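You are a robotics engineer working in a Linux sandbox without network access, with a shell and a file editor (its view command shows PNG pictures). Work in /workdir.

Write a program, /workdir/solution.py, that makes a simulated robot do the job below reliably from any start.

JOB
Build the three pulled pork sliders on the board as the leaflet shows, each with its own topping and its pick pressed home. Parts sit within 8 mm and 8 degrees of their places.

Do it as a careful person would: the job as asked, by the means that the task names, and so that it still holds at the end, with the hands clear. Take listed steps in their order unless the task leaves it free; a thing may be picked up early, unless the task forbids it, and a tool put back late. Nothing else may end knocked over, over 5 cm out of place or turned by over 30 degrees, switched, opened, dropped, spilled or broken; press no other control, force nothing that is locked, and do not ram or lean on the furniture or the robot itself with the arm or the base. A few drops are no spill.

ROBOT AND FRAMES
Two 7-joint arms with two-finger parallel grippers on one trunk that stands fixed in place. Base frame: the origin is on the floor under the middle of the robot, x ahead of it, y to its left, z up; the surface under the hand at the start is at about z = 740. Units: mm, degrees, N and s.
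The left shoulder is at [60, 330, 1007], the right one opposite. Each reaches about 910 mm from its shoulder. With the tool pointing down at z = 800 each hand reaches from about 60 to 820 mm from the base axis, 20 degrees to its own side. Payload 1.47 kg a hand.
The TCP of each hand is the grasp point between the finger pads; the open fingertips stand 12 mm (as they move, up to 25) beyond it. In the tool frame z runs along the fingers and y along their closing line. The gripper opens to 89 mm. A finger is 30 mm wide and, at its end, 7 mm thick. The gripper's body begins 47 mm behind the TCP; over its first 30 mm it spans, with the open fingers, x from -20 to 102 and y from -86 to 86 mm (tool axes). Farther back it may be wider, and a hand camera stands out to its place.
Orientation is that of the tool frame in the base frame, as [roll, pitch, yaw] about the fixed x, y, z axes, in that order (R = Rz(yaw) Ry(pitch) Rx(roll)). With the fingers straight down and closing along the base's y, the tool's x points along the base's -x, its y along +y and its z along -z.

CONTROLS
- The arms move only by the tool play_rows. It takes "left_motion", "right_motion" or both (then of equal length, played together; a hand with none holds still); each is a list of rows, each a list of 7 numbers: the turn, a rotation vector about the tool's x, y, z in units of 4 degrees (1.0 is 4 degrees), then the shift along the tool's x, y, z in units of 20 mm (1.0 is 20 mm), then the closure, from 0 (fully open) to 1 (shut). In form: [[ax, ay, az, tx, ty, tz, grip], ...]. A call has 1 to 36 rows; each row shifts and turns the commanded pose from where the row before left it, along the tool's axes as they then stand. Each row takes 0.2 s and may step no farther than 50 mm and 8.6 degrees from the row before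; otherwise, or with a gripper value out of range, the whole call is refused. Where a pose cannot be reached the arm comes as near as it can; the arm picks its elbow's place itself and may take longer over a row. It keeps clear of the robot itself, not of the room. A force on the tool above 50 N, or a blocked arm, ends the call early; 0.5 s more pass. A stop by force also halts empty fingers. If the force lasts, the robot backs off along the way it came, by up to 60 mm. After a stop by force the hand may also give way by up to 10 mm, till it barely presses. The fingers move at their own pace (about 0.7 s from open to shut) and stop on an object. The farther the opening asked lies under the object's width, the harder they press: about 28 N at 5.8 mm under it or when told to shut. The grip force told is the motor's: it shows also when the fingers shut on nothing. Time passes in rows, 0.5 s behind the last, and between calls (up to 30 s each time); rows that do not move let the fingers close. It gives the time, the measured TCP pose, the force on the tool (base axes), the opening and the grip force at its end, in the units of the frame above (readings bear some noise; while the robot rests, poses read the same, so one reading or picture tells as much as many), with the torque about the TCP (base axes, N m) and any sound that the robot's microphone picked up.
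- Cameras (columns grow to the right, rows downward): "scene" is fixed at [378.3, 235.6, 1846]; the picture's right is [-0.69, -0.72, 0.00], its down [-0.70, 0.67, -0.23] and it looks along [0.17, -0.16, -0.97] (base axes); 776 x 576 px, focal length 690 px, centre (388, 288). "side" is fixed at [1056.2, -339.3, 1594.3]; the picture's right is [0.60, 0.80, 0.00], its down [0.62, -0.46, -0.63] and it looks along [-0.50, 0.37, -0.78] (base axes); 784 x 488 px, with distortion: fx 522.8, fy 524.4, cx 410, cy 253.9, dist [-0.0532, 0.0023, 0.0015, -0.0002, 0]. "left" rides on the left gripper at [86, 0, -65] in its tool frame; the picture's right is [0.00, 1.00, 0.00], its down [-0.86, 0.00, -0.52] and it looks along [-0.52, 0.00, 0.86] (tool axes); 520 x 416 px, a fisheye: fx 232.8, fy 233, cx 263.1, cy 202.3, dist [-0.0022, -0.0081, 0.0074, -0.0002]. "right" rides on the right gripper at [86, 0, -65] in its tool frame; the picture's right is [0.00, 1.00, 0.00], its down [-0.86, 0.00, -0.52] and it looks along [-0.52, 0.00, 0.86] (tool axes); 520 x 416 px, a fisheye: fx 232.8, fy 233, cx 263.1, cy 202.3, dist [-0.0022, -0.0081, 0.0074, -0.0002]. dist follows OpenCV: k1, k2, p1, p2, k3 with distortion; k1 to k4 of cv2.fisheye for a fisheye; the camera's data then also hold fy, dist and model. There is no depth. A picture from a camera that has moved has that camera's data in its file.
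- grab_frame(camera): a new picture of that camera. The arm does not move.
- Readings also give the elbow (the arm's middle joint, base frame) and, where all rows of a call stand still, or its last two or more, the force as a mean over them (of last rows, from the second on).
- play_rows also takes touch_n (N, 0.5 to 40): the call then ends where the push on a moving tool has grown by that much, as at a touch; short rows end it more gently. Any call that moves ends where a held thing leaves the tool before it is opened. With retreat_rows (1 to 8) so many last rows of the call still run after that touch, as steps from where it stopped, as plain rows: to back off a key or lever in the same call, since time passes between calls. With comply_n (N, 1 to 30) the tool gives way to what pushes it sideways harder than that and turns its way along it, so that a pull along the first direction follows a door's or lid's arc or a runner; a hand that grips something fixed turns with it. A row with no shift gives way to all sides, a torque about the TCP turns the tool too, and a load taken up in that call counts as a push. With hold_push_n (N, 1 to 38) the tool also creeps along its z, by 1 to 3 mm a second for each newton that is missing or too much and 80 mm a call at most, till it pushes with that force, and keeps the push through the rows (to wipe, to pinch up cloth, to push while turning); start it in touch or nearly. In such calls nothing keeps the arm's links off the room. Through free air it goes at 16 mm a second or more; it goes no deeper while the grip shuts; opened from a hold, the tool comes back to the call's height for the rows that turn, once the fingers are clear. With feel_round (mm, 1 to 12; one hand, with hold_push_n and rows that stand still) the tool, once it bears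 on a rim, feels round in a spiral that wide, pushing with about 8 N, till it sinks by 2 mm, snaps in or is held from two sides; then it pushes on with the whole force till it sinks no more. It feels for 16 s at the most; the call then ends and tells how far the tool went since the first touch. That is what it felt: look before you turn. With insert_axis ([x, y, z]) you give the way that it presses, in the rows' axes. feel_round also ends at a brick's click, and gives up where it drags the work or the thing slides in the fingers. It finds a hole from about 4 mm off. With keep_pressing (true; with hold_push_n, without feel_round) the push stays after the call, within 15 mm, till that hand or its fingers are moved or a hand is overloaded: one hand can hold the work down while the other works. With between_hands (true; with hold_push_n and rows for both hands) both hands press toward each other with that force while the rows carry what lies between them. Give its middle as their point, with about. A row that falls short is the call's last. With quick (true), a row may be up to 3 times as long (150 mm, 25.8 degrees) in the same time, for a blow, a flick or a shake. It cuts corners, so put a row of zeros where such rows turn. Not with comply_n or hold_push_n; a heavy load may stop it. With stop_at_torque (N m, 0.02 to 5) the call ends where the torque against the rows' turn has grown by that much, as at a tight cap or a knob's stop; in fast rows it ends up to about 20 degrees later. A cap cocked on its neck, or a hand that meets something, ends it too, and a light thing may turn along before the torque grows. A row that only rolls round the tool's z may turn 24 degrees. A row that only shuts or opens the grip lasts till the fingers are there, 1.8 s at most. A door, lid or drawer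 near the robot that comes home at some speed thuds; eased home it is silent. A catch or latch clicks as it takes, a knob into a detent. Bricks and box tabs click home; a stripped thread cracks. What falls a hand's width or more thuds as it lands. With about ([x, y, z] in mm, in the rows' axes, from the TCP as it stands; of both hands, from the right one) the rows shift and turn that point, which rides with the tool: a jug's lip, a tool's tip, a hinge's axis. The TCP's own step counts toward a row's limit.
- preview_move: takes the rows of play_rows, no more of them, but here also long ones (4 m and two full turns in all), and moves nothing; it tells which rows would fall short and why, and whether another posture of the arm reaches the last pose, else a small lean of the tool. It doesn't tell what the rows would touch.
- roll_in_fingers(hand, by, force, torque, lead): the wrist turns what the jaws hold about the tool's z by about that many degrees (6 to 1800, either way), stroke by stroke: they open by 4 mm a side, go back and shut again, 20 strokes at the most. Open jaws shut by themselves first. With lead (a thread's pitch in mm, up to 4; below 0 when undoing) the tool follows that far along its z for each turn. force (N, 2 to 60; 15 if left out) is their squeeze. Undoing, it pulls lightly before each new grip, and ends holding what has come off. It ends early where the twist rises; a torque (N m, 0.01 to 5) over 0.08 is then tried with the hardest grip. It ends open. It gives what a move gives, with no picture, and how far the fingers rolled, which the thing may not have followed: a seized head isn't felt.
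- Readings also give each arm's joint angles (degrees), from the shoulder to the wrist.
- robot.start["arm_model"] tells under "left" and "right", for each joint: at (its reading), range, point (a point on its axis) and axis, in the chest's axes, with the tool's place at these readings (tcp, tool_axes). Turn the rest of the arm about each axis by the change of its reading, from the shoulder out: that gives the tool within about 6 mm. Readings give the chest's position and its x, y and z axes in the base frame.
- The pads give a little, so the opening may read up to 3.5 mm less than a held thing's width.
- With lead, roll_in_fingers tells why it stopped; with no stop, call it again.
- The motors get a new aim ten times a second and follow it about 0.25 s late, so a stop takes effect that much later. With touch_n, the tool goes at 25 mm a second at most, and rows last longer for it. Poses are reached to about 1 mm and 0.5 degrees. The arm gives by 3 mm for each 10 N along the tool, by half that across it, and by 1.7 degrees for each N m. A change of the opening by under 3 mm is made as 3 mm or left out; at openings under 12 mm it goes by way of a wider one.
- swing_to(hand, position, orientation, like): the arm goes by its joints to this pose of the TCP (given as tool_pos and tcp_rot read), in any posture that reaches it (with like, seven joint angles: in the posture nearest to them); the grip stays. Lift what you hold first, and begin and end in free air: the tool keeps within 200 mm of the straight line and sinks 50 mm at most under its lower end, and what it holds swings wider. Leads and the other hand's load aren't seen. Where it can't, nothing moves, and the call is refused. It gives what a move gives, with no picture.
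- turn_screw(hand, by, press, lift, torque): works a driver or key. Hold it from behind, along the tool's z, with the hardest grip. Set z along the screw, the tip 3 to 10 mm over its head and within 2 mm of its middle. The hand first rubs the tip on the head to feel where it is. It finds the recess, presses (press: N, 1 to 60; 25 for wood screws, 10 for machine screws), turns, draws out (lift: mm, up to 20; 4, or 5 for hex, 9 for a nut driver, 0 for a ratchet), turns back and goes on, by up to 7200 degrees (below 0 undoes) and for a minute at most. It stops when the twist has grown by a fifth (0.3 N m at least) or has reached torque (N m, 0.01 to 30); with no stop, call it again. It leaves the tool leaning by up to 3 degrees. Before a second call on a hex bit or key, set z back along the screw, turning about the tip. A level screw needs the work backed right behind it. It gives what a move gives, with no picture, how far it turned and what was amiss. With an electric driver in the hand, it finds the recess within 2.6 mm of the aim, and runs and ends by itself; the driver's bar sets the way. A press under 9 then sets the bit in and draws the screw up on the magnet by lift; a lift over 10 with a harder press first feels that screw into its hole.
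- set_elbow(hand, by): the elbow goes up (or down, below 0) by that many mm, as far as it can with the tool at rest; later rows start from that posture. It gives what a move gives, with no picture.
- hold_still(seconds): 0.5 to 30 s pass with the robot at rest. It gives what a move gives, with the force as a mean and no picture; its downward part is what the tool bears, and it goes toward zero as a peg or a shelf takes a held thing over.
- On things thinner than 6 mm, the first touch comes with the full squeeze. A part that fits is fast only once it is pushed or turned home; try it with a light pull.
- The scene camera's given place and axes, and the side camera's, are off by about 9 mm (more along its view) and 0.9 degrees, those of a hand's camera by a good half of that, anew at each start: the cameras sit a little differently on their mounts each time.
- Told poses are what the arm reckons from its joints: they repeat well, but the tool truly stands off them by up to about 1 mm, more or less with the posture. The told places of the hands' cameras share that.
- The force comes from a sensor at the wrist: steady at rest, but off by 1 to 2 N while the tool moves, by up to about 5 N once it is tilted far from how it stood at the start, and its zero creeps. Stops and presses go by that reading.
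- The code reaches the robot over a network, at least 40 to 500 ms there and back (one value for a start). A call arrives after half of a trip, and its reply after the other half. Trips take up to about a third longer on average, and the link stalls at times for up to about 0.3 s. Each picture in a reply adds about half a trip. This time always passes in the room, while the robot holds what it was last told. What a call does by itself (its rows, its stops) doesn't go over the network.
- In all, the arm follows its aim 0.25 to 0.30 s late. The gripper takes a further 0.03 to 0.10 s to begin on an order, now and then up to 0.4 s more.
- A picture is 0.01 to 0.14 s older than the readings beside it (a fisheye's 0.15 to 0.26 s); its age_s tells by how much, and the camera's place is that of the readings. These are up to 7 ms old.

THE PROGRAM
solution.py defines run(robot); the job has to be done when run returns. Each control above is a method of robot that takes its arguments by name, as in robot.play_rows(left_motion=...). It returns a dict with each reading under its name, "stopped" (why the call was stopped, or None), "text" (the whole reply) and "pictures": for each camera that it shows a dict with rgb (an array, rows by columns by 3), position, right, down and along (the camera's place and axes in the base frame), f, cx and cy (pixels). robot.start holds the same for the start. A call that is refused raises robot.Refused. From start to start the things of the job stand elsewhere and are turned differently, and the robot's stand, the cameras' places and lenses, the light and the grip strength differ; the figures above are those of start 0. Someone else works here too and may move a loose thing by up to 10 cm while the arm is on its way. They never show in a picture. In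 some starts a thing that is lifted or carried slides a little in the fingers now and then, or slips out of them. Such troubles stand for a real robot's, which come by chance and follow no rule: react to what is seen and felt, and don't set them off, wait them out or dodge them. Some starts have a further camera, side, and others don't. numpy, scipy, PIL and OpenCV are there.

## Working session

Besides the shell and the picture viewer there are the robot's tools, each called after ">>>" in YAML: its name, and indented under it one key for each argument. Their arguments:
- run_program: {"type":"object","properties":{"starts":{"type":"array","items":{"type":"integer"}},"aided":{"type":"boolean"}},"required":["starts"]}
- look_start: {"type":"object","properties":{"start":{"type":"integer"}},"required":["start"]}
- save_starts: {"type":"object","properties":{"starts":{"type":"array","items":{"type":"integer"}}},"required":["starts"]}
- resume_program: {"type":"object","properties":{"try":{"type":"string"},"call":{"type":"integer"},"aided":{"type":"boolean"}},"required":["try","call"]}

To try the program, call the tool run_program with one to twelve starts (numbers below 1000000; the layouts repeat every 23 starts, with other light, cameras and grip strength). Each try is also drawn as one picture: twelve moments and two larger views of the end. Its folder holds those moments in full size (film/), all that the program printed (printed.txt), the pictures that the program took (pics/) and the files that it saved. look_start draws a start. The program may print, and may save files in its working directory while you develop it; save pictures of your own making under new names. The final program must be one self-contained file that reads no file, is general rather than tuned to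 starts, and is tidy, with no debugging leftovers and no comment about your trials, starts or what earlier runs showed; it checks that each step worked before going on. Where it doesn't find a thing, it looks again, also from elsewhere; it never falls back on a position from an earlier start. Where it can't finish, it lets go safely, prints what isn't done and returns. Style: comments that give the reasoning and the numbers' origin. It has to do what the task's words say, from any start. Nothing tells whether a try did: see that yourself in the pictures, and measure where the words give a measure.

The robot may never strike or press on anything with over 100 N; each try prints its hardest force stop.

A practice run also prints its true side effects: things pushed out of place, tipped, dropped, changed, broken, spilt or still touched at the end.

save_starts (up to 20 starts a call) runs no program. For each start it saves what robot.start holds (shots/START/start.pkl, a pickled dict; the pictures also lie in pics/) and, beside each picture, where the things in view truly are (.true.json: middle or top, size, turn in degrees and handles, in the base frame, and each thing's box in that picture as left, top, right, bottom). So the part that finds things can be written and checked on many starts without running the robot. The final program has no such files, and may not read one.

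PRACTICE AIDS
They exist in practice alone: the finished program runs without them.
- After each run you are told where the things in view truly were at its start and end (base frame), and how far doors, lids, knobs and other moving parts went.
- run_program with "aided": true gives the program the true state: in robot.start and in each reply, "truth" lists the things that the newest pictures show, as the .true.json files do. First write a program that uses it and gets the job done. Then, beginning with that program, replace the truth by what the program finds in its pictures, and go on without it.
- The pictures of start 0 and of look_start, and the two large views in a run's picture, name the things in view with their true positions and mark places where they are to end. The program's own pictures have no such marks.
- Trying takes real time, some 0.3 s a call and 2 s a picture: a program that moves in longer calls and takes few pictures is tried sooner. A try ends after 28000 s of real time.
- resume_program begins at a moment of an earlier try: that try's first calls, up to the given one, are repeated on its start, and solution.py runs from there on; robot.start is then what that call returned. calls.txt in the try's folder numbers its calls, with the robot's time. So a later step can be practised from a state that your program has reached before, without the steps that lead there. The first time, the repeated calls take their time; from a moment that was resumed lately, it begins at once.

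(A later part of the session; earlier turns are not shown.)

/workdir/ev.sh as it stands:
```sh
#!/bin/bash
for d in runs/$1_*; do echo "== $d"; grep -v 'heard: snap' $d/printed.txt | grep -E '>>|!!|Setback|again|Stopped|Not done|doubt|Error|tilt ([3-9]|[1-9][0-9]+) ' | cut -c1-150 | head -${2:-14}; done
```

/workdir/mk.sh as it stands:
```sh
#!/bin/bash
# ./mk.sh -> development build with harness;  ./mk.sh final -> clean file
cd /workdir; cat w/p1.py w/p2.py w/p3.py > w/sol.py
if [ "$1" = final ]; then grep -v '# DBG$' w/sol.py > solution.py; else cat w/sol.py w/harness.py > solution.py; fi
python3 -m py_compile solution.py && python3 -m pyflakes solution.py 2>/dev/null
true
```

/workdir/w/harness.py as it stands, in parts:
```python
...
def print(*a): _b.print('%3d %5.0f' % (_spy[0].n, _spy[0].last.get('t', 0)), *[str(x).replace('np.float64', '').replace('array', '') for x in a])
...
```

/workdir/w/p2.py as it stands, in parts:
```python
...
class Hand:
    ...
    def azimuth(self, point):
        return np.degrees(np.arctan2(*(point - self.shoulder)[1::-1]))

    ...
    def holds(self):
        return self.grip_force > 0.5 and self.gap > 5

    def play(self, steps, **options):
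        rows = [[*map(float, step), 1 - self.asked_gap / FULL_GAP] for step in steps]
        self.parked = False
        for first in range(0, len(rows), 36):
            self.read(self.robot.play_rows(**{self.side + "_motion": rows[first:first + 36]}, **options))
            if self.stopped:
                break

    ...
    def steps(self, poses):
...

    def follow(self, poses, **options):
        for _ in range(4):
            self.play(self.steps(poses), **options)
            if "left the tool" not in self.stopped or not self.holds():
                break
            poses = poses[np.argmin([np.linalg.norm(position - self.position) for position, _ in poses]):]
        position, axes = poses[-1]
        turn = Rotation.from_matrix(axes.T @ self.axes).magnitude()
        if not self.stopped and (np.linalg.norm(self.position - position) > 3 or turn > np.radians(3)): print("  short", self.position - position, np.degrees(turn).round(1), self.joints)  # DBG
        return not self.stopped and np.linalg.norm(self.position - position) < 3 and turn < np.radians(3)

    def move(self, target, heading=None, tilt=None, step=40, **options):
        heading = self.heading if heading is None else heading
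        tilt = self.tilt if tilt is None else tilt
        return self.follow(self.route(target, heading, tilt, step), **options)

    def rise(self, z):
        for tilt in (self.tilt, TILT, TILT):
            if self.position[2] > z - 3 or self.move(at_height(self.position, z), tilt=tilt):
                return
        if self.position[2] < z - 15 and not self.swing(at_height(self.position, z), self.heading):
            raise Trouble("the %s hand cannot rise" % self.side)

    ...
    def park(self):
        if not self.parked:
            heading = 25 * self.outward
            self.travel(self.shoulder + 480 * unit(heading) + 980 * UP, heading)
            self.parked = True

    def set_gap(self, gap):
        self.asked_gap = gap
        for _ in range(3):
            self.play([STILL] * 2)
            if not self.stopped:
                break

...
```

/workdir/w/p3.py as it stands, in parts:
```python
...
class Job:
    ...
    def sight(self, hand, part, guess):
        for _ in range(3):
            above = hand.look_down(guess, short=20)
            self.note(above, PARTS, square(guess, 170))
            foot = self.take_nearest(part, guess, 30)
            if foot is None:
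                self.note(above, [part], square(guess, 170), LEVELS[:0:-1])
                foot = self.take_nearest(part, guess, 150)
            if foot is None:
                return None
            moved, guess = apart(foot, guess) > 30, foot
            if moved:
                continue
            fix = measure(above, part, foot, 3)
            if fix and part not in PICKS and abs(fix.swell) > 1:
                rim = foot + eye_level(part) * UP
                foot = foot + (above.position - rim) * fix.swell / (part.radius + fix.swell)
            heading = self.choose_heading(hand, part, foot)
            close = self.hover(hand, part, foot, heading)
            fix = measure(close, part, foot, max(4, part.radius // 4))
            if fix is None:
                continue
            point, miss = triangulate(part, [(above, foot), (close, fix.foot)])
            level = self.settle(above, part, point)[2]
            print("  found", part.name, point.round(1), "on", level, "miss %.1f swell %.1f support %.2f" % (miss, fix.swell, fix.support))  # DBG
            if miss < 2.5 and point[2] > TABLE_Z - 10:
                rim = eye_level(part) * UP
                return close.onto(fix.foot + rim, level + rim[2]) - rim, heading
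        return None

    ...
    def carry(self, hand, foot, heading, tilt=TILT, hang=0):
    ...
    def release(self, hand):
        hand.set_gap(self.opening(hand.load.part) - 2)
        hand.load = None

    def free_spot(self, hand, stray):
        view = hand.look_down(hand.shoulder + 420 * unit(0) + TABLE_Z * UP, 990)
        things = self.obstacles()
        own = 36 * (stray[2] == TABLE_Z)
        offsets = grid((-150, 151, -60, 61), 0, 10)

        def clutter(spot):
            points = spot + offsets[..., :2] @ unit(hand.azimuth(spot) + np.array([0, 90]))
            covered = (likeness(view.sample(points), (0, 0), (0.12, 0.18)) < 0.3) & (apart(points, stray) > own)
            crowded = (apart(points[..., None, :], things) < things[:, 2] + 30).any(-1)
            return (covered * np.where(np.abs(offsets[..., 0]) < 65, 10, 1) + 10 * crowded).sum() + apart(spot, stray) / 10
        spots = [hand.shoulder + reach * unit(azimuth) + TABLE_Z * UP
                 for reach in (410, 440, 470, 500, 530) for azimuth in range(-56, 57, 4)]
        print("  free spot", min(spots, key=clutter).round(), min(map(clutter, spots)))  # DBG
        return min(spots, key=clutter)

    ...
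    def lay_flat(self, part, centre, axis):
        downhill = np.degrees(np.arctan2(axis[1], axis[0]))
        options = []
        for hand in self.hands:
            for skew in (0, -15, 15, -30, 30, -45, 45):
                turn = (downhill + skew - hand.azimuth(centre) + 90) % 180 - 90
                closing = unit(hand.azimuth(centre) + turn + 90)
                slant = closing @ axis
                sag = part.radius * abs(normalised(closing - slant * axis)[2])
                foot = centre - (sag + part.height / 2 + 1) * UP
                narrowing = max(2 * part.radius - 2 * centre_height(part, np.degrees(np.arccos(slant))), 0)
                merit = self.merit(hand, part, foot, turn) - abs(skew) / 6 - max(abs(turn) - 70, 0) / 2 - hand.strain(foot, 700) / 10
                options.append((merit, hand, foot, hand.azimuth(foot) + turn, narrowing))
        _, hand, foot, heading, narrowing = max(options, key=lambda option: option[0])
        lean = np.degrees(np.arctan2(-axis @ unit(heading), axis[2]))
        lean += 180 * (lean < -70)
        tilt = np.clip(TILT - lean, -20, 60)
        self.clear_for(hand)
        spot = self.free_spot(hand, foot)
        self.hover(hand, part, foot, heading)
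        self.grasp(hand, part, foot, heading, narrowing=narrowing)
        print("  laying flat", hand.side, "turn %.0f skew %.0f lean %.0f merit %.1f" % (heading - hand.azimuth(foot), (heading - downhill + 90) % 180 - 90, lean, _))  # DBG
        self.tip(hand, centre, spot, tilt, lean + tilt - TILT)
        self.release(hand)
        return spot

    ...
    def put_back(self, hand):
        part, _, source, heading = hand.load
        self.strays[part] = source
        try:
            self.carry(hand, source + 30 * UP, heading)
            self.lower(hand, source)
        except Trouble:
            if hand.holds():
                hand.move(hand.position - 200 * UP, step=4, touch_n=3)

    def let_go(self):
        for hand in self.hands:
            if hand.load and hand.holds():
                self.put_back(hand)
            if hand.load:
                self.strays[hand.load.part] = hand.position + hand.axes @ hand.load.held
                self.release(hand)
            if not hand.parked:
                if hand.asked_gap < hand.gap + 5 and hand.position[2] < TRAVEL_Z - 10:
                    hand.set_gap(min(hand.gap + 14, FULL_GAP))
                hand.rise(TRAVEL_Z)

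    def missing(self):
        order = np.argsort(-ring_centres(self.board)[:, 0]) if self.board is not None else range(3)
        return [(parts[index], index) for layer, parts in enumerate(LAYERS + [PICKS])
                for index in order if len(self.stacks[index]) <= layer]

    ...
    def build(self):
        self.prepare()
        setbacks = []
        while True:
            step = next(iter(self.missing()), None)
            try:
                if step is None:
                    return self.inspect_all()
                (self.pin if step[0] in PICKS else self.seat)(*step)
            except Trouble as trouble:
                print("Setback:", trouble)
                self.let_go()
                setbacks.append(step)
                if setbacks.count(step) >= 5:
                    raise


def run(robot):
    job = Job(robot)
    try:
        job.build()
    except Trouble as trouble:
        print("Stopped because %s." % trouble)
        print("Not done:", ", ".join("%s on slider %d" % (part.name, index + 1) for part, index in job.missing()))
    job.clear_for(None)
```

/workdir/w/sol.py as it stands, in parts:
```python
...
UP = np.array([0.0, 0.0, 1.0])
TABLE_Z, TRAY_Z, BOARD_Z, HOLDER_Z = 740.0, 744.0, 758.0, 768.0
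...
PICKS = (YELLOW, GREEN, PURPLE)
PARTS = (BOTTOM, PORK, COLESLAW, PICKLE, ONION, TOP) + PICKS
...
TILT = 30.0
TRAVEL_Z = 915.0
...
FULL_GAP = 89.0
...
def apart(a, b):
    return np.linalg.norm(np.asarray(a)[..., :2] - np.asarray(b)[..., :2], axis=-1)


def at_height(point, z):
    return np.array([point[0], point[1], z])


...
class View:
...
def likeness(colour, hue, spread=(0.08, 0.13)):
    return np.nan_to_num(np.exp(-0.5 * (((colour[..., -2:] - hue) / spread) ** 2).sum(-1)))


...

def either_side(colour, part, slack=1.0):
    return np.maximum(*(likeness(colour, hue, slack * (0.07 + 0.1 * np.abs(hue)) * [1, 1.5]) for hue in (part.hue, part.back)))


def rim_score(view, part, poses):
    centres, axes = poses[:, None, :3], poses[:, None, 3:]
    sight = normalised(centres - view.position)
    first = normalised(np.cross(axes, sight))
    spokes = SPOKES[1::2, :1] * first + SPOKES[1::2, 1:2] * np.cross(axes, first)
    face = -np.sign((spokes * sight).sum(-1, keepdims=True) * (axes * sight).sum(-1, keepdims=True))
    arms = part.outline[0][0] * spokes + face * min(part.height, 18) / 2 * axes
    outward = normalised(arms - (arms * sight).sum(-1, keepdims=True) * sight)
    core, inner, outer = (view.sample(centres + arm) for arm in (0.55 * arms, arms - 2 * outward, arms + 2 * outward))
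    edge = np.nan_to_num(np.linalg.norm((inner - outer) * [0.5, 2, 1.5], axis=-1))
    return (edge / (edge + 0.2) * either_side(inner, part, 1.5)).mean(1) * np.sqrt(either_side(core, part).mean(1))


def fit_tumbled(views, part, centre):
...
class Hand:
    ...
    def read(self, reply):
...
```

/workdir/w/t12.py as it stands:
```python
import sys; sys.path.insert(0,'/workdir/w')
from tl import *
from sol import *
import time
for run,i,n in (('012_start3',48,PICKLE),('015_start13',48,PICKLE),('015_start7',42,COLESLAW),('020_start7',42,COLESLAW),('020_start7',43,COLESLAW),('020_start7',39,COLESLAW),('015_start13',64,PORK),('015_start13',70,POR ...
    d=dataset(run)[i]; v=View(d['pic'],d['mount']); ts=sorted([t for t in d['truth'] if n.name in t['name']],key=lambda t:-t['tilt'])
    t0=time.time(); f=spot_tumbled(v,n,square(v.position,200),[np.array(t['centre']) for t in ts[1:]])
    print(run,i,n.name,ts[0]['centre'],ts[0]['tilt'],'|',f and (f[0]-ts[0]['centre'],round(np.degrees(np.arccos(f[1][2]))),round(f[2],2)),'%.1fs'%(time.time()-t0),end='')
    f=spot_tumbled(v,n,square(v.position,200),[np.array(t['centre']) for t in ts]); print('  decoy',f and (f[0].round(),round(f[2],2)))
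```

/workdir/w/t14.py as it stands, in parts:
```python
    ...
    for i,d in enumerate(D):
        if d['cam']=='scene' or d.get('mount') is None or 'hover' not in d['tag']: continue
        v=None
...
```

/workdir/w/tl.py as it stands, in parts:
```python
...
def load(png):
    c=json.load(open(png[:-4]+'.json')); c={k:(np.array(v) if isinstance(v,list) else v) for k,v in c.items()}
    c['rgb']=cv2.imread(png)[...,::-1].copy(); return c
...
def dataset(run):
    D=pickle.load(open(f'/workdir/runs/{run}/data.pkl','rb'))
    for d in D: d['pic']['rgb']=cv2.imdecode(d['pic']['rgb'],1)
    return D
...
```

```bash
cd /workdir && ls runs/*/data.pkl | wc -l; python3 - <<'E'
import pickle,numpy as np
D=pickle.load(open('/workdir/runs/020_start12/data.pkl','rb'))
for d in D:
    if 'hover' in d['tag'] or 'sight' in d['tag']: print(d['tag'],np.round(d['pic']['position']),[(t['name'],t['centre']) for t in d['truth'] if np.linalg.norm(np.subtract(t['centre'],d['pic']['position'])[:2])<60][:2]); 
E
```

```text
50
['look', 'look_down', 'sight', 'fetch'] [ 587.  292. 1014.] [('bun bottom', [612.0, 306.0, 752.0])]
['look', 'sight', 'fetch', 'seat'] [653. 304. 910.] [('bun bottom', [612.0, 306.0, 752.0]), ('bun top', [699.0, 341.0, 757.0])]
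['look', 'look_down', 'sight', 'fetch'] [ 560.  381. 1014.] [('bun bottom', [580.0, 385.0, 752.0])]
['look', 'sight', 'fetch', 'seat'] [620. 389. 911.] [('bun bottom', [580.0, 385.0, 752.0]), ('bun top', [667.0, 420.0, 757.0])]
['look', 'look_down', 'sight', 'fetch'] [ 529.  458. 1015.] [('bun bottom', [548.0, 463.0, 752.0])]
['look', 'sight', 'fetch', 'seat'] [586. 474. 911.] [('bun bottom', [548.0, 463.0, 752.0]), ('bun top', [635.0, 499.0, 757.0])]
['look', 'look_down', 'sight', 'fetch'] [ 640. -174. 1014.] [('pulled pork portion', [667.0, -151.0, 753.0])]
['look', 'sight', 'fetch', 'seat'] [ 705. -140.  912.] [('pulled pork portion', [667.0, -151.0, 753.0])]
['look', 'look_down', 'sight', 'fetch'] [ 658. -240. 1014.] [('pulled pork portion', [678.0, -235.0, 753.0])]
['look', 'sight', 'fetch', 'seat'] [ 718. -230.  911.] [('pulled pork portion', [678.0, -235.0, 753.0])]
['look', 'look_down', 'sight', 'fetch'] [ 668. -321. 1013.] [('pulled pork portion', [689.0, -319.0, 753.0])]
['look', 'sight', 'fetch', 'seat'] [ 728. -317.  911.] [('pulled pork portion', [689.0, -319.0, 753.0])]
['look', 'look_down', 'sight', 'fetch'] [ 423. -216. 1012.] [('coleslaw portion', [453.0, -193.0, 749.0])]
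['look', 'sight', 'fetch', 'seat'] [ 491. -181.  904.] [('coleslaw portion', [453.0, -193.0, 749.0])]
['look', 'look_down', 'sight', 'fetch'] [ 440. -274. 1013.] [('pickle slice', [459.0, -271.0, 749.0])]
['look', 'sight', 'fetch', 'seat'] [ 498. -266.  905.] [('pickle slice', [459.0, -271.0, 749.0])]
['look', 'look_down', 'sight', 'fetch'] [ 429. -126. 1015.] [('onion slice', [447.0, -116.0, 749.0])]
['look', 'sight', 'fetch', 'seat'] [481. -97. 905.] [('onion slice', [447.0, -116.0, 749.0])]
['look', 'look_down', 'sight', 'fetch'] [ 681.  339. 1013.] [('bun top', [699.0, 341.0, 757.0])]
['look', 'sight', 'fetch', 'seat'] [739. 343. 922.] [('bun top', [699.0, 341.0, 757.0])]
['look', 'look_down', 'sight', 'fetch'] [ 648.  418. 1013.] [('bun top', [667.0, 420.0, 757.0])]
['look', 'sight', 'fetch', 'seat'] [708. 414. 921.] [('bun top', [667.0, 420.0, 757.0])]
['look', 'look_down', 'sight', 'fetch'] [ 616.  494. 1013.] [('bun top', [635.0, 499.0, 757.0])]
['look', 'sight', 'fetch', 'seat'] [674. 510. 921.] [('bun top', [635.0, 499.0, 757.0])]
['look', 'look_down', 'sight', 'fetch'] [ 743.  -10. 1013.] [('yellow pick', [768.0, 14.0, 777.0]), ('green pick', [761.0, -30.0, 777.0])]
['look', 'sight', 'fetch', 'pin'] [802.  30. 946.] [('yellow pick', [768.0, 14.0, 777.0]), ('purple pick', [774.0, 59.0, 777.0])]
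['look', 'look_down', 'sight', 'fetch'] [ 741.  -39. 1016.] [('green pick', [761.0, -30.0, 777.0])]
['look', 'sight', 'fetch', 'pin'] [795. -15. 946.] [('green pick', [761.0, -30.0, 777.0])]
['look', 'look_down', 'sight', 'fetch'] [ 754.   64. 1015.] [('purple pick', [774.0, 59.0, 777.0])]
['look', 'sight', 'fetch', 'pin'] [810.  45. 947.] [('purple pick', [774.0, 59.0, 777.0])]
```

```bash
cd /workdir && sed -i "s/or 'hover' not in d\['tag'\]/or d['cam']=='x' or d['pic']['position'][2]>935/" w/t14.py && python3 w/t14.py
```

```text
('bun bottom', False) 91 min [0. 0. 0. 0.] med [0.388 0.565 0.012 0.008] max [0.402 0.583 0.13  0.039]
('bun top', False) 102 min [0.547 0.619 0.036 0.018] med [0.579 0.803 0.044 0.028] max [0.601 0.868 0.058 0.035]
('coleslaw', False) 37 min [0.237 0.43  0.033 0.026] med [0.242 0.447 0.043 0.035] max [0.251 0.464 0.051 0.042]
('coleslaw', True) 17 min [0.228 0.471 0.014 0.014] med [0.231 0.48  0.015 0.015] max [0.241 0.5   0.018 0.016]
('onion', False) 32 min [0.357 0.048 0.053 0.014] med [0.374 0.074 0.079 0.023] max [0.401 0.087 0.1   0.034]
('onion', True) 10 min [ 0.96  -0.541  0.011  0.012] med [ 1.061 -0.474  0.016  0.017] max [ 1.143 -0.376  0.025  0.027]
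('pickle', False) 37 min [0.201 0.845 0.034 0.036] med [0.208 0.916 0.039 0.043] max [0.215 0.943 0.043 0.047]
('pickle', True) 5 min [-0.019  0.001  0.026  0.005] med [-0.015  1.247  0.027  0.03 ] max [0.035 1.298 0.237 0.057]
('pulled pork', False) 88 min [0.492 0.341 0.106 0.015] med [0.527 0.408 0.145 0.029] max [0.55  0.442 0.171 0.043]
('pulled pork', True) 1 min [0.513 0.394 0.022 0.008] med [0.513 0.394 0.022 0.008] max [0.513 0.394 0.022 0.008]
```

```bash
cd /workdir && python3 - <<'E'
s=open('w/p1.py').read()
old=s[s.index("def either_side"):s.index("def rim_score")]
new='''def either_side(colour, part, slack=1.0):
    blends = np.linspace(part.hue, part.back, 4)
    return np.max([likeness(colour, hue, slack * (0.07 + 0.1 * np.abs(hue)) * [1, 1.5]) for hue in blends], 0)


'''
open('w/p1.py','w').write(s.replace(old,new))
E
./mk.sh; cat > w/t15.py <<'E'
import sys,glob; sys.path.insert(0,'/workdir/w')
from tl import *
from sol import *
import time
E=[]
for r in sorted(glob.glob('/workdir/runs/0[23]*/data.pkl')):
    run=r.split('/')[-2]
    if int(run[:3])<21: continue
    D=dataset(run); i=0
    ft=[('find_tumbled' in d['tag'][:4] and 'surveys' not in d['tag']) for d in D]
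    for i in range(2,len(D)):
        if ft[i] and ft[i-1] and ft[i-2] and (i+1==len(D) or not ft[i+1]):
            mid=(D[i]['pic']['position']+D[i-2]['pic']['position'])/2
            ts=[t for d in D[i-2:i+1] for t in d['truth'] if any(p.name in t['name'] for p in PARTS[:6])]
            t=min(ts,key=lambda t:apart(t['centre'],mid)); part=next(p for p in PARTS if p.name in t['name'])
            if apart(t['centre'],mid)>20: continue
            vs=[View(d['pic'],d['mount']) for d in D[i-2:i+1]]
            c,a,s=fit_tumbled(vs,part,np.array(t['centre'])+[3,-3,6])
            lean=np.degrees(np.arccos(a[2])); tl_=min(t['tilt'],180-t['tilt'])
            print(run,i,part.name,t['centre'],t['tilt'],'|',c-t['centre'],'lean %.0f score %.2f'%(lean,s)); E.append([*(c-t['centre']),lean-tl_])
print(np.abs(E).mean(0),np.abs(E).max(0))
E
python3 w/t15.py; python3 w/t12.py
```

```text
027_start12 7 coleslaw [547.0, 31.0, 757.0] 34 | [-0.9 -0.9  1.9] lean 41 score 0.62
027_start12 13 coleslaw [547.0, 31.0, 757.0] 33 | [-0.7 -0.7  0.9] lean 39 score 0.62
027_start12 19 coleslaw [587.0, -437.0, 745.0] 0 | [-1.1 -0.8  0.6] lean 6 score 0.70
028_start17 11 coleslaw [564.0, 33.0, 758.0] 145 | [0.  0.5 0.2] lean 38 score 0.65
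028_start17 17 coleslaw [355.0, -110.0, 745.0] 180 | [-0.2  0.   1.2] lean 5 score 0.70
028_start17 24 coleslaw [476.0, 593.0, 745.0] 180 | [-0.5 -0.6 -0.2] lean 3 score 0.70
028_start17 31 coleslaw [354.0, -106.0, 745.0] 180 | [-0.4  0.1  0.8] lean 6 score 0.69
028_start17 38 coleslaw [477.0, 591.0, 745.0] 180 | [-0.1 -0.5  0.5] lean 6 score 0.70
028_start17 59 pickle [487.0, 71.0, 781.0] 118 | [ 0.1 -1.  -0.1] lean 62 score 0.78
028_start17 65 pickle [487.0, 71.0, 781.0] 119 | [ 0.1 -0.1 -0.2] lean 63 score 0.77
028_start17 71 pickle [487.0, 70.0, 781.0] 119 | [-0.1  0.9 -0.8] lean 62 score 0.78
028_start17 84 coleslaw [545.0, 136.0, 797.0] 180 | [-0.3 -0.5  0.6] lean 6 score 0.69
028_start17 91 coleslaw [527.0, 622.0, 745.0] 0 | [-0.5 -0.5  1.9] lean 9 score 0.70
028_start17 111 onion [520.0, 7.0, 782.0] 64 | [-0.3 -0.5 -0.5] lean 65 score 0.65
028_start17 117 onion [352.0, -108.0, 745.0] 0 | [0.1 0.7 4.2] lean 15 score 0.65
030_start17 11 coleslaw [563.0, 34.0, 759.0] 142 | [-0.5  0.  -1. ] lean 40 score 0.66
030_start17 17 coleslaw [355.0, -109.0, 745.0] 180 | [-0.3  0.7  0.5] lean 6 score 0.69
030_start17 24 coleslaw [381.0, -148.0, 745.0] 0 | [0.1 0.1 1.3] lean 7 score 0.64
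030_start17 33 pickle [484.0, 79.0, 781.0] 116 | [-0.4 -1.2 -1.4] lean 64 score 0.77
030_start17 39 pickle [358.0, 110.0, 745.0] 180 | [-0.5  0.5 -0.7] lean 3 score 0.58
030_start17 46 pickle [383.0, 146.0, 745.0] 0 | [ 0.7  0.1 -0.9] lean 3 score 0.64
030_start17 67 onion [435.0, 194.0, 745.0] 180 | [ 0.2 -0.  -0.7] lean 2 score 0.77
030_start17 73 onion [435.0, 194.0, 745.0] 180 | [ 0.4  0.5 -0.7] lean 3 score 0.76
030_start17 79 onion [433.0, 195.0, 745.0] 180 | [ 0.2  0.1 -0.2] lean 2 score 0.77
030_start17 94 pickle [403.0, 143.0, 745.0] 0 | [ 0.3  0.7 -0.3] lean 4 score 0.70
030_start17 100 onion [434.0, 195.0, 745.0] 180 | [-0.2  0.4 -0.8] lean 3 score 0.77
[0.4 0.5 0.9 4.3] [ 1.1  1.2  4.2 14.7]
012_start3 48 pickle [449.0, -102.0, 745.0] 180 | (array([-0.6,  0.2,  0.5]), 6, np.float64(0.73)) 0.3s  decoy None
015_start13 48 pickle [473.0, 41.0, 779.0] 53 | (array([-1.3,  1.9,  2.6]), 61, np.float64(0.63)) 0.3s  decoy None
015_start7 42 coleslaw [607.0, -75.0, 745.0] 180 | (array([-0.5,  1.2,  1.4]), 8, np.float64(0.72)) 1.9s  decoy (array([ 523., -182.,  769.]), np.float64(0.23))
020_start7 42 coleslaw [566.0, -60.0, 758.0] 39 | (array([ 1.1, -0.4,  0.3]), 42, np.float64(0.63)) 1.8s  decoy (array([ 523., -188.,  776.]), np.float64(0.22))
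020_start7 43 coleslaw [566.0, -60.0, 758.0] 39 | (array([ 0.8, -0.2,  0.1]), 41, np.float64(0.63)) 2.5s  decoy (array([446., -34., 781.]), np.float64(0.21))
020_start7 39 coleslaw [574.0, -206.0, 758.0] 6 | (array([0.6, 2.2, 9.2]), 22, np.float64(0.65)) 2.1s  decoy (array([ 531., -356.,  811.]), np.float64(0.24))
015_start13 64 pulled pork [405.0, 123.0, 760.0] 27 | (array([3.1, 0.6, 4.7]), 51, np.float64(0.64)) 1.2s  decoy (array([626., 149., 763.]), np.float64(0.37))
015_start13 70 pulled pork [504.0, 167.0, 761.0] 30 | (array([ 2. , -0.2, -3.7]), 24, np.float64(0.6)) 1.8s  decoy (array([595., 111., 765.]), np.float64(0.38))
025_start12 5 pulled pork [541.0, -434.0, 766.0] 90 | (array([2.2, 0.6, 0.4]), 76, np.float64(0.46)) 2.5s  decoy (array([ 430., -612.,  783.]), np.float64(0.33))
026_start12 4 pulled pork [454.0, -415.0, 749.0] 180 | (array([-0. ,  0.7,  5.5]), 4, np.float64(0.71)) 1.8s  decoy (array([ 390., -605.,  802.]), np.float64(0.32))
023_start12 17 onion [457.0, -418.0, 745.0] 180 | (array([-1.9,  0.2,  5.9]), 19, np.float64(0.84)) 0.9s  decoy (array([ 303., -252.,  767.]), np.float64(0.26))
020_start15 39 coleslaw [536.0, -226.0, 754.0] 13 | (array([0.1, 1. , 0.1]), 18, np.float64(0.6)) 2.3s  decoy (array([ 652., -180.,  777.]), np.float64(0.22))
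024_start12 20 bun bottom [462.0, 405.0, 748.0] 180 | (array([-1.6,  1.3,  7.7]), 14, np.float64(0.84)) 1.7s  decoy (array([449., 608., 750.]), np.float64(0.8))
024_start12 11 bun top [454.0, 613.0, 753.0] 180 | (array([ 0.6, -0.9,  6.8]), 17, np.float64(0.74)) 0.9s  decoy (array([557., 404., 769.]), np.float64(0.22))
```

```bash
cd /workdir && python3 - <<'E'
s=open('w/p2.py').read()
old=s[s.index("    def follow("):s.index("    def move(")]
new='''    def follow(self, poses, **options):
        position, axes = poses[-1]
        for _ in range(4):
            self.play(self.steps(poses), **options)
            miss = np.linalg.norm(self.position - position), np.degrees(Rotation.from_matrix(axes.T @ self.axes).magnitude())
            if not self.stopped and max(miss) < 3:
                return True
            if not self.stopped: print("  short", self.position - position, miss, self.joints)  # DBG
            if not ("left the tool" in self.stopped and self.holds() if self.stopped else max(miss) < 15):
                break
            poses = poses[np.argmin([np.linalg.norm(place - self.position) for place, _ in poses]):]
        return False

'''
s=s.replace(old,new)
s=s.replace('''        for tilt in (self.tilt, TILT, TILT):
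            if self.position[2] > z - 3 or self.move(at_height(self.position, z), tilt=tilt):
                return
''','''        for _ in range(3):
            if self.position[2] > z - 3 or self.move(at_height(self.position, z), tilt=TILT):
                return
''')
open('w/p2.py','w').write(s)
s=open('w/p3.py').read()
s=s.replace("for reach in (410, 440, 470, 500, 530)","for reach in (410, 440, 470, 500)")
s=s.replace('''        try:
            self.carry(hand, source + 30 * UP, heading)
''','''        try:
            if source[2] > BOARD_Z - 5 and part not in PICKS:
                source = self.strays[part] = self.free_spot(hand, source)
                heading = hand.azimuth(source)
            self.carry(hand, source + 30 * UP, heading)
''')
s=s.replace("        _, hand, foot, heading, narrowing = max(options, key=lambda option: option[0])","        hand, foot, heading, narrowing = max(options, key=lambda option: option[0])[1:]")
s=s.replace('''lean %.0f merit %.1f" % (heading - hand.azimuth(foot), (heading - downhill + 90) % 180 - 90, lean, _))''','''lean %.0f" % (heading - hand.azimuth(foot), (heading - downhill + 90) % 180 - 90, lean))''')
old=s[s.index("def run(robot):"):]
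new='''def run(robot):
    job = Job(robot)
    try:
        job.build()
    except (Trouble, robot.Refused) as trouble:
        print("Stopped: %s." % trouble)
        print("Not done:", ", ".join("%s on slider %d" % (part.name, index + 1) for part, index in job.missing()) or "the last check")
    for hand in job.hands:
        try:
            job.let_go(hand)
            hand.park()
        except (Trouble, robot.Refused) as trouble:
            print("The %s hand is not parked: %s." % (hand.side, trouble))
'''
s=s.replace(old,new)
old=s[s.index("    def let_go(self):"):s.index("    def missing(")]
new='''    def let_go(self, hand):
        if hand.load and hand.holds():
            self.put_back(hand)
        if hand.load:
            self.strays[hand.load.part] = hand.position + hand.axes @ hand.load.held
            self.release(hand)
        if hand.asked_gap < hand.gap + 5 and hand.position[2] < TRAVEL_Z - 10:
            hand.set_gap(min(hand.gap + 14, FULL_GAP))
        hand.rise(TRAVEL_Z)

'''
s=s.replace(old,new)
s=s.replace('''                self.let_go()
                setbacks''','''                for hand in self.hands:
                    self.let_go(hand)
                setbacks''')
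open('w/p3.py','w').write(s)
E
sed -i 's/self.let_go()/[self.let_go(h) for h in self.hands]/g' w/x4.py; ./mk.sh
```

```text
(no output)
```

>>> run_program:
  starts: [7,0,2,21,22]
  aided: true

```text
start 7: the program ran to its end; ended at 716 s after 378 calls; force stops 0; side effects: none; picture: runs/031_start7/film.png
truly, at the start (base frame, mm): slider board middle [537.0, 4.0, 749.0], turned -133.0 degrees; bun bottom middle [560.0, 425.0, 752.0], turned -69.0 degrees; pulled pork portion middle [700.0, -249.0, 753.0], turned -85.0 degrees; coleslaw portion middle [546.0, -307.0, 749.0], turned -92.0 degrees; bun top middle [648.0, 459.0, 757.0], turned -69.0 degrees; bun bottom middle [591.0, 345.0, 752.0], turned -69.0 degrees; pulled pork portion middle [707.0, -334.0, 753.0], turned -85.0 degrees; pickle slice middle [544.0, -385.0, 749.0], turned -92.0 degrees; bun top middle [679.0, 379.0, 757.0], turned -69.0 degrees; bun bottom middle [622.0, 266.0, 752.0], turned -69.0 degrees; pulled pork portion middle [713.0, -419.0, 753.0], turned -85.0 degrees; onion slice middle [549.0, -229.0, 749.0], turned -92.0 degrees; bun top middle [709.0, 300.0, 757.0], turned -69.0 degrees; yellow pick middle [743.0, 73.0, 777.0], turned -96.0 degrees; green pick middle [738.0, 28.0, 777.0], turned -96.0 degrees; purple pick middle [748.0, 118.0, 777.0], turned -96.0 degrees
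truly, at the end (base frame, mm): slider board middle [537.0, 4.0, 749.0], turned -133.0 degrees; bun bottom middle [475.0, -61.0, 766.0], turned -124.0 degrees; pulled pork portion middle [597.0, 69.0, 783.0], turned -56.0 degrees; coleslaw portion middle [598.0, 68.0, 797.0], turned -59.0 degrees; bun top middle [474.0, -60.0, 815.0], turned -123.0 degrees; bun bottom middle [535.0, 3.0, 766.0], turned -99.0 degrees; pulled pork portion middle [537.0, 3.0, 783.0], turned -49.0 degrees; pickle slice middle [538.0, 3.0, 797.0], turned -50.0 degrees; bun top middle [539.0, 4.0, 815.0], turned -92.0 degrees; bun bottom middle [596.0, 68.0, 766.0], turned -89.0 degrees; pulled pork portion middle [474.0, -63.0, 783.0], turned -46.0 degrees; onion slice middle [476.0, -62.0, 797.0], turned -37.0 degrees; bun top middle [598.0, 67.0, 815.0], turned -92.0 degrees; yellow pick middle [598.0, 67.0, 838.0], turned -102.0 degrees; green pick middle [539.0, 4.0, 837.0], turned -107.0 degrees; purple pick middle [474.0, -60.0, 838.0], turned -123.0 degrees
                                                                                                                                                                                                                                                                                                                                                                                                                                                                                                                                                                                                                                                                                                                                                                                                                                                                                                                                                                                                                                                                                                                                                                                                                                                                                                                                                                                         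                                                                                                                                                                                                                                                                                                                                                                                                                                                                                                                                                                                                                                                                                                                                                                                                                                                                                                                                                                                                                                                                                                                                                                                                         .

start 0: the program ran to its end; ended at 507 s after 326 calls; force stops 0; side effects: ws crown0 broken; ws heel1 broken; ws topping1 broken; ws crown1 broken; picture: runs/031_start0/film.png
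truly, at the start (base frame, mm): slider board middle [504.0, 106.0, 749.0], turned -109.0 degrees; bun bottom middle [579.0, 522.0, 752.0], turned -75.0 degrees; pulled pork portion middle [728.0, -112.0, 753.0], turned -86.0 degrees; coleslaw portion middle [569.0, -245.0, 749.0], turned -76.0 degrees; bun top middle [670.0, 546.0, 757.0], turned -75.0 degrees; bun bottom middle [601.0, 440.0, 752.0], turned -75.0 degrees; pulled pork portion middle [735.0, -197.0, 753.0], turned -86.0 degrees; pickle slice middle [588.0, -321.0, 749.0], turned -76.0 degrees; bun top middle [692.0, 464.0, 757.0], turned -75.0 degrees; bun bottom middle [623.0, 358.0, 752.0], turned -75.0 degrees; pulled pork portion middle [742.0, -282.0, 753.0], turned -86.0 degrees; onion slice middle [549.0, -169.0, 749.0], turned -76.0 degrees; bun top middle [714.0, 382.0, 757.0], turned -75.0 degrees; yellow pick middle [681.0, 136.0, 777.0], turned -123.0 degrees; green pick middle [657.0, 98.0, 777.0], turned -123.0 degrees; purple pick middle [706.0, 173.0, 777.0], turned -123.0 degrees
truly, at the end (base frame, mm): slider board middle [504.0, 106.0, 749.0], turned -109.0 degrees; bun bottom middle [475.0, 21.0, 766.0], turned -132.0 degrees; pulled pork portion middle [534.0, 189.0, 783.0], turned -55.0 degrees; coleslaw portion middle [534.0, 189.0, 797.0], turned -38.0 degrees; bun top middle [478.0, 19.0, 815.0], turned -135.0 degrees; bun bottom middle [505.0, 106.0, 766.0], turned -114.0 degrees; pulled pork portion middle [500.0, 106.0, 783.0], turned -54.0 degrees; pickle slice middle [507.0, 107.0, 796.0], turned -33.0 degrees; bun top middle [509.0, 105.0, 815.0], turned -112.0 degrees; bun bottom middle [532.0, 189.0, 766.0], turned -95.0 degrees; pulled pork portion middle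 [477.0, 22.0, 783.0], turned -49.0 degrees; onion slice middle [475.0, 23.0, 797.0], turned -54.0 degrees; bun top middle [536.0, 188.0, 815.0], turned -96.0 degrees; yellow pick middle [536.0, 188.0, 838.0], turned -123.0 degrees; green pick middle [509.0, 105.0, 838.0], turned -129.0 degrees; purple pick middle [478.0, 19.0, 838.0], turned -146.0 degrees
                                                                                                                                                                                                                                                                                                                                                                                                                                                                                                                                                                                                                                                                                                                                                                                                                                                                                                                                                                                                                                                                                                                                                                                                                                                                                                                                                                                                                                                                                                                                                                                                                                                                                                                                                                                                                                                                                                                                                                                                                                                                                                                        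                                                                                                                                                                                                                                                                                                                                                                                                                                                                          .

start 2: the program ran to its end; ended at 577 s after 318 calls; force stops 0; side effects: none; picture: runs/031_start2/film.png
truly, at the start (base frame, mm): slider board middle [661.0, 105.0, 749.0], turned -84.0 degrees; bun bottom middle [587.0, 508.0, 752.0], turned -89.0 degrees; pulled pork portion middle [713.0, -123.0, 753.0], turned -97.0 degrees; coleslaw portion middle [540.0, -238.0, 749.0], turned -96.0 degrees; bun top middle [681.0, 510.0, 757.0], turned -89.0 degrees; bun bottom middle [589.0, 423.0, 752.0], turned -89.0 degrees; pulled pork portion middle [704.0, -208.0, 753.0], turned -97.0 degrees; pickle slice middle [532.0, -316.0, 749.0], turned -96.0 degrees; bun top middle [683.0, 426.0, 757.0], turned -89.0 degrees; bun bottom middle [592.0, 338.0, 752.0], turned -89.0 degrees; pulled pork portion middle [694.0, -292.0, 753.0], turned -97.0 degrees; onion slice middle [549.0, -161.0, 749.0], turned -96.0 degrees; bun top middle [686.0, 341.0, 757.0], turned -89.0 degrees; yellow pick middle [770.0, 100.0, 777.0], turned -90.0 degrees; green pick middle [770.0, 55.0, 777.0], turned -90.0 degrees; purple pick middle [770.0, 145.0, 777.0], turned -90.0 degrees
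truly, at the end (base frame, mm): slider board middle [662.0, 105.0, 749.0], turned -84.0 degrees; bun bottom middle [651.0, 191.0, 766.0], turned -118.0 degrees; pulled pork portion middle [671.0, 15.0, 783.0], turned -84.0 degrees; coleslaw portion middle [651.0, 192.0, 797.0], turned -59.0 degrees; bun top middle [654.0, 191.0, 815.0], turned -115.0 degrees; bun bottom middle [664.0, 103.0, 766.0], turned -119.0 degrees; pulled pork portion middle [662.0, 103.0, 783.0], turned -71.0 degrees; pickle slice middle [663.0, 104.0, 796.0], turned -62.0 degrees; bun top middle [660.0, 105.0, 814.0], turned -120.0 degrees; bun bottom middle [671.0, 17.0, 766.0], turned -117.0 degrees; pulled pork portion middle [655.0, 190.0, 783.0], turned -60.0 degrees; onion slice middle [672.0, 17.0, 797.0], turned -86.0 degrees; bun top middle [674.0, 18.0, 815.0], turned -117.0 degrees; yellow pick middle [654.0, 191.0, 838.0], turned -70.0 degrees; green pick middle [660.0, 105.0, 837.0], turned -105.0 degrees; purple pick middle [674.0, 18.0, 838.0], turned -103.0 degrees
                                                                                                                                                                                                                                                                                                                                                                                                                                                                                                                                                                                                                                                                                                                                                                                                                                                                                                                                                                                                                                                                                                                                                                                                                                                                                                                                                                           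                                                                                                                                                                                                                                                                                                                                                                                                                                                                                                                                                                                                                                                                                                                                                                                                                                                                                                                                                                                                                                                                                                                                                                                                                       .

start 21: the program ran to its end; ended at 481 s after 319 calls; force stops 0; side effects: none; picture: runs/031_start21/film.png
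truly, at the start (base frame, mm): slider board middle [499.0, 119.0, 749.0], turned -23.0 degrees; bun bottom middle [565.0, 509.0, 752.0], turned -114.0 degrees; pulled pork portion middle [715.0, -70.0, 753.0], turned -85.0 degrees; coleslaw portion middle [537.0, -194.0, 749.0], turned -69.0 degrees; bun top middle [651.0, 470.0, 757.0], turned -114.0 degrees; bun bottom middle [530.0, 431.0, 752.0], turned -114.0 degrees; pulled pork portion middle [723.0, -154.0, 753.0], turned -85.0 degrees; pickle slice middle [565.0, -267.0, 749.0], turned -69.0 degrees; bun top middle [616.0, 393.0, 757.0], turned -114.0 degrees; bun bottom middle [496.0, 354.0, 752.0], turned -114.0 degrees; pulled pork portion middle [731.0, -239.0, 753.0], turned -85.0 degrees; onion slice middle [509.0, -121.0, 749.0], turned -69.0 degrees; bun top middle [581.0, 315.0, 757.0], turned -114.0 degrees; yellow pick middle [771.0, 79.0, 777.0], turned -79.0 degrees; green pick middle [779.0, 35.0, 777.0], turned -79.0 degrees; purple pick middle [762.0, 123.0, 777.0], turned -79.0 degrees
truly, at the end (base frame, mm): slider board middle [499.0, 119.0, 749.0], turned -23.0 degrees; bun bottom middle [419.0, 152.0, 766.0], turned -161.0 degrees; pulled pork portion middle [580.0, 83.0, 783.0], turned -67.0 degrees; coleslaw portion middle [417.0, 152.0, 797.0], turned -31.0 degrees; bun top middle [418.0, 151.0, 815.0], turned -152.0 degrees; bun bottom middle [498.0, 119.0, 766.0], turned -152.0 degrees; pulled pork portion middle [496.0, 119.0, 783.0], turned -54.0 degrees; pickle slice middle [499.0, 116.0, 796.0], turned -31.0 degrees; bun top middle [499.0, 118.0, 814.0], turned -148.0 degrees; bun bottom middle [581.0, 85.0, 766.0], turned -142.0 degrees; pulled pork portion middle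 [415.0, 154.0, 783.0], turned -39.0 degrees; onion slice middle [580.0, 84.0, 797.0], turned -55.0 degrees; bun top middle [581.0, 83.0, 815.0], turned -138.0 degrees; yellow pick middle [418.0, 151.0, 838.0], turned -85.0 degrees; green pick middle [499.0, 118.0, 837.0], turned -82.0 degrees; purple pick middle [581.0, 83.0, 838.0], turned -88.0 degrees
                                                                                                                                                                                                                                                                                                                                                                                                                                                                                                                                                                                                                                                                                                                                                                                                                                                                                                                                                                                                                                                                                                                                                                                                                                                                                                                                                                                                                                                                                                                                                                                                                                                                                                                                                                                                                                                                                                                                                                                                                                                                                                                          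                                                                                                                                                                                                                                                                                                                                                                                                                                                                        .

start 22: the program ran to its end; ended at 551 s after 326 calls; force stops 0; side effects: none; picture: runs/031_start22/film.png
truly, at the start (base frame, mm): slider board middle [472.0, -18.0, 749.0], turned 179.0 degrees; bun bottom middle [561.0, 379.0, 752.0], turned -105.0 degrees; pulled pork portion middle [749.0, -273.0, 753.0], turned -93.0 degrees; coleslaw portion middle [586.0, -259.0, 749.0], turned -97.0 degrees; bun top middle [651.0, 354.0, 757.0], turned -105.0 degrees; bun bottom middle [538.0, 297.0, 752.0], turned -105.0 degrees; pulled pork portion middle [744.0, -358.0, 753.0], turned -93.0 degrees; pickle slice middle [576.0, -337.0, 749.0], turned -97.0 degrees; bun top middle [629.0, 272.0, 757.0], turned -105.0 degrees; bun bottom middle [515.0, 215.0, 752.0], turned -105.0 degrees; pulled pork portion middle [740.0, -443.0, 753.0], turned -93.0 degrees; onion slice middle [596.0, -182.0, 749.0], turned -97.0 degrees; bun top middle [606.0, 190.0, 757.0], turned -105.0 degrees; yellow pick middle [688.0, 39.0, 777.0], turned -103.0 degrees; green pick middle [678.0, -5.0, 777.0], turned -103.0 degrees; purple pick middle [698.0, 83.0, 777.0], turned -103.0 degrees
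truly, at the end (base frame, mm): slider board middle [472.0, -18.0, 749.0], turned 179.0 degrees; bun bottom middle [384.0, -17.0, 766.0], turned -159.0 degrees; pulled pork portion middle [562.0, -19.0, 783.0], turned -67.0 degrees; coleslaw portion middle [560.0, -20.0, 797.0], turned -72.0 degrees; bun top middle [384.0, -19.0, 815.0], turned -153.0 degrees; bun bottom middle [472.0, -17.0, 766.0], turned -141.0 degrees; pulled pork portion middle [472.0, -16.0, 783.0], turned -53.0 degrees; pickle slice middle [472.0, -15.0, 796.0], turned -59.0 degrees; bun top middle [473.0, -17.0, 814.0], turned -141.0 degrees; bun bottom middle [561.0, -20.0, 766.0], turned -127.0 degrees; pulled pork portion middle [383.0, -18.0, 783.0], turned -39.0 degrees; onion slice middle [384.0, -17.0, 797.0], turned -68.0 degrees; bun top middle [562.0, -21.0, 815.0], turned -126.0 degrees; yellow pick middle [562.0, -21.0, 838.0], turned -113.0 degrees; green pick middle [473.0, -17.0, 837.0], turned -94.0 degrees; purple pick middle [384.0, -19.0, 838.0], turned -128.0 degrees
                                                                                                                                                                                                                                                                                                                                                                                                                                                                                                                                                                                                                                                                                                                                                                                                                                                                                                                                                                                                                                                                                                                                                                                                                                                                                                                                                                      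                                                                                                                                                                                                                                                                                                                                                                                                                                                                                                                                                                                                                                                                                                                                                                                                                                                                                                                                                                                                                                                                                                                                                                                                                            .
```

```bash
cd /workdir && ./ev.sh 031; cut -c1-170 runs/031_start0/printed.txt | sed -n '1,200p' | grep -vE 'found|below' | tail -75
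```

```text
== runs/031_start0
 58    93    >> stopped in row 2 (left hand): the held thing left the tool; the commanded p (47.2, 6.9, [599.8, 441.2, 774.1])
 59    94    >> stopped in row 2 (left hand): the held thing left the tool; the commanded p (49.2, 9.7, [599.6, 441.1, 774.1])
159   253    >> stopped in row 2 (right hand): the held thing left the tool; the commanded  (39.2, 1.2, [583.5, -320.8, 773.7])
210   329    >> stopped in row 2 (left hand): the held thing left the tool; the commanded p (47.2, 6.5, [689.5, 464.6, 772.7])
211   330    >> stopped in row 2 (left hand): the held thing left the tool; the commanded p (48.4, 10.3, [689.3, 464.6, 772.9])
229   359    >> stopped in row 2 (left hand): the held thing left the tool; the commanded p (49.6, 6.5, [667.7, 546.4, 773.9])
230   360    >> stopped in row 2 (left hand): the held thing left the tool; the commanded p (48.4, 6.2, [667.6, 546.4, 774.3])
231   361    >> stopped in row 2 (left hand): the held thing left the tool; the commanded p (48.0, 4.6, [667.5, 546.1, 774.6])
== runs/031_start2
== runs/031_start21
== runs/031_start22
== runs/031_start7
137   261    >> stopped in row 6 (right hand): the force on the tool changed by as much as  (51.5, 4.1, [473.2, -63.4, 808.7])
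181   340    >> stopped in row 6 (right hand): the held thing left the tool; the commanded  (45.6, 0.1, [487.7, -151.1, 822.4])
181   340 Setback: the onion slipped out of the fingers
188   354    ~ AT onion slice [511.0, -166.0, 752.0] tilt 17 pic 50
210   405    >> stopped in row 14 (left hand): the force on the tool changed by as much as  (47.1, 4.4, [523.1, 535.8, 770.3])
120   193    ~ AT pulled pork portion [500.0, 106.0, 783.0] tilt 0 pic 32
120   193   inspect 1 pulled pork [-3.2  0.7] swell -0.4 support 0.73
127   204   grip 52.4 7.0 [-0.3  0.   0.2]
129   209    ~ held pulled pork portion [426.0, -20.0, 795.0] tilt 1 pic 35
129   209   held (([2. , 2.3, 0. ]), (-0.9), (0.88)) 52.4 6.8
136   218    ~ AT pulled pork portion [477.0, 22.0, 783.0] tilt 0 pic 36
136   218   inspect 2 pulled pork [3.  0.7] swell 0.0 support 0.73
143   228   grip 46.8 6.6 [ 0.1 -0.2  0. ]
145   232    ~ held coleslaw portion [490.0, 143.0, 810.0] tilt 1 pic 39
145   232   held (([0.7, 2.2, 0. ]), (-0.4), (0.96)) 46.8 6.1
152   241    ~ AT coleslaw portion [533.0, 189.0, 797.0] tilt 0 pic 40
152   241   inspect 0 coleslaw [ 1.1 -0. ] swell 0.3 support 1.00
159   253    >> stopped in row 2 (right hand): the held thing left the tool; the commanded  (39.2, 1.2, [583.5, -320.8, 773.7])
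160   254   grip 37.2 2.9 [ 0.  -0.2 -0.4]
162   258    ~ held pickle slice [461.0, 64.0, 809.0] tilt 1 pic 43
162   258   held (([3.1, 2.6, 0. ]), (-1.0), (0.56)) 37.2 2.4
169   267    ~ AT pickle slice [506.0, 107.0, 797.0] tilt 0 pic 44
169   267   inspect 1 pickle [2.6 1.1] swell -0.5 support 1.00
176   277   grip 47.2 4.8 [-0.1 -0.1  0. ]
178   280    ~ held onion slice [428.0, -18.0, 809.0] tilt 1 pic 47
178   280   held (([0.6, 1.7, 0. ]), (-0.9), (0.94)) 47.2 5.4
185   289    ~ AT onion slice [475.0, 23.0, 797.0] tilt 0 pic 48
185   289   inspect 2 onion [1.1 0.5] swell 0.5 support 1.00
193   304   grip 48.0 4.5 [ 0.1 -0.8  0.8]
195   308    ~ held bun top [473.0, 203.0, 827.0] tilt 1 pic 51
195   308   held (([2.8, 0.6, 0. ]), (-3.0), (0.75)) 48.0 4.6
202   317    ~ AT bun top [533.0, 189.0, 815.0] tilt 0 pic 52
202   317   inspect 0 bun top [-0.  -0.7] swell -0.4 support 1.00
209   328   settling 46.0 23.6
210   329    >> stopped in row 2 (left hand): the held thing left the tool; the commanded p (47.2, 6.5, [689.5, 464.6, 772.7])
211   330    >> stopped in row 2 (left hand): the held thing left the tool; the commanded p (48.4, 10.3, [689.3, 464.6, 772.9])
212   331   grip 45.6 4.6 [ 0.4 -1.1  1.3]
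214   336    ~ held bun top [451.0, 134.0, 835.0] tilt 0 pic 55
214   336   held (([ 4.6, -2.4,  0. ]), (-2.4), (0.62)) 45.6 4.8
221   345    ~ AT bun top [507.0, 105.0, 815.0] tilt 0 pic 56
221   345   inspect 1 bun top [ 2.1 -0.8] swell -1.1 support 0.98
222   349   short [1.8 0.5 2.5] ((3.11178863785228), (0.5062964678636175)) [ 18.5  13.3 -37.3 125.   23.5  15.1 -17.7]
229   359    >> stopped in row 2 (left hand): the held thing left the tool; the commanded p (49.6, 6.5, [667.7, 546.4, 773.9])
230   360    >> stopped in row 2 (left hand): the held thing left the tool; the commanded p (48.4, 6.2, [667.6, 546.4, 774.3])
231   361    >> stopped in row 2 (left hand): the held thing left the tool; the commanded p (48.0, 4.6, [667.5, 546.1, 774.6])
231   361   grip 48.0 4.6 [ 0.7 -0.7  0.3]
233   368    ~ held bun top [427.0, 58.0, 852.0] tilt 0 pic 59
233   368   held (([ 4. , -1.8,  0. ]), (-2.1), (0.56)) 46.4 2.6
240   377    ~ AT bun top [476.0, 20.0, 815.0] tilt 0 pic 60
240   377   inspect 2 bun top [ 0.9 -2.4] swell -1.6 support 0.94
247   387   grip 14.0 27.9 [ 0.3 -0.6 -0.7]
250   392    ~ held yellow pick [499.0, 197.0, 871.0] tilt 2 pic 63
253   399   poke [533.7 189.1 829. ] 0 0 [0.4 0.3 7.6] [ 0.4 -0.6 -0.1]
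260   409    >> heard: snap
260   409   pressed snap [-0.1 -1.2  9.4] -0.1 [-0.7 -0.2 22.1]
262   412   short [-2.5  0.  -4.5] ((5.1478150704935), (0.6083756862907291)) [ 69.3  -8.6 -55.6 144.8 -25.6  11.7  19.3]
265   414    ~ AT bun top [536.0, 188.0, 815.0] tilt 0 pic 64
265   414    ~ AT yellow pick [536.0, 188.0, 838.0] tilt 0 pic 64
265   414   inspect 0 yellow pick [ 2.4 -0.6] swell 0.8 support 1.00
272   424   grip 14.0 27.3 [ 0.5 -0.3 -0.3]
275   429    ~ held green pick [472.0, 120.0, 872.0] tilt 1 pic 67
278   436   poke [507.1 106.2 829. ] 0 0 [-0.6  0.2  8. ] [ 0.1 -0.1 -0.4]
285   446    >> heard: snap
285   446   pressed snap [-1.   0.3 13. ] -0.4 [-1.2  0.9 23.1]
287   450   short [-3.1  1.  -5.2] ((6.135959582656969), (0.608203065129438)) [ 91.7  -9.9 -68.4 143.3 -30.9  12.5  23.1]
290   452    ~ AT green pick [509.0, 105.0, 837.0] tilt 0 pic 68
290   452   inspect 1 green pick [ 4.4 -0.8] swell -0.0 support 1.00
299   467   grip 14.0 28.2 [ 0.  -0.6  0.3]
302   473    ~ held purple pick [448.0, 42.0, 870.0] tilt 1 pic 71
305   480   poke [477.8  20.1 829. ] 0 0 [-0.9  1.1  9.5] [-0.4 -0.2 -0.2]
314   492    >> heard: snap
314   492   pressed snap [-0.2 -1.  10. ] -0.2 [ 0.1  0.4 22.2]
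316   495   short [-0.8  1.7 -7.7] ((7.925906888173779), (0.6950655885684068)) [ 26.3  -0.5  10.4 141.1   1.5  10.   -1.1]
319   497    ~ AT purple pick [478.0, 19.0, 838.0] tilt 0 pic 72
319   497   inspect 2 purple pick [ 2.5 -3.3] swell 0.3 support 1.00
321   499   inspect 0 yellow pick [ 2.2 -0.9] swell 0.7 support 1.00
323   501   inspect 1 green pick [ 4.2 -0.5] swell 0.0 support 1.00
325   503   inspect 2 purple pick [ 2.4 -3. ] swell 0.4 support 1.00
326   507 mounts [[-3.65, 4.68, 1.51, 0.61, 0.43, 0.61], [-1.94, 1.21, -1.97, 0.4, 0.8, -0.21]]
                                                                                                                                                                          
```

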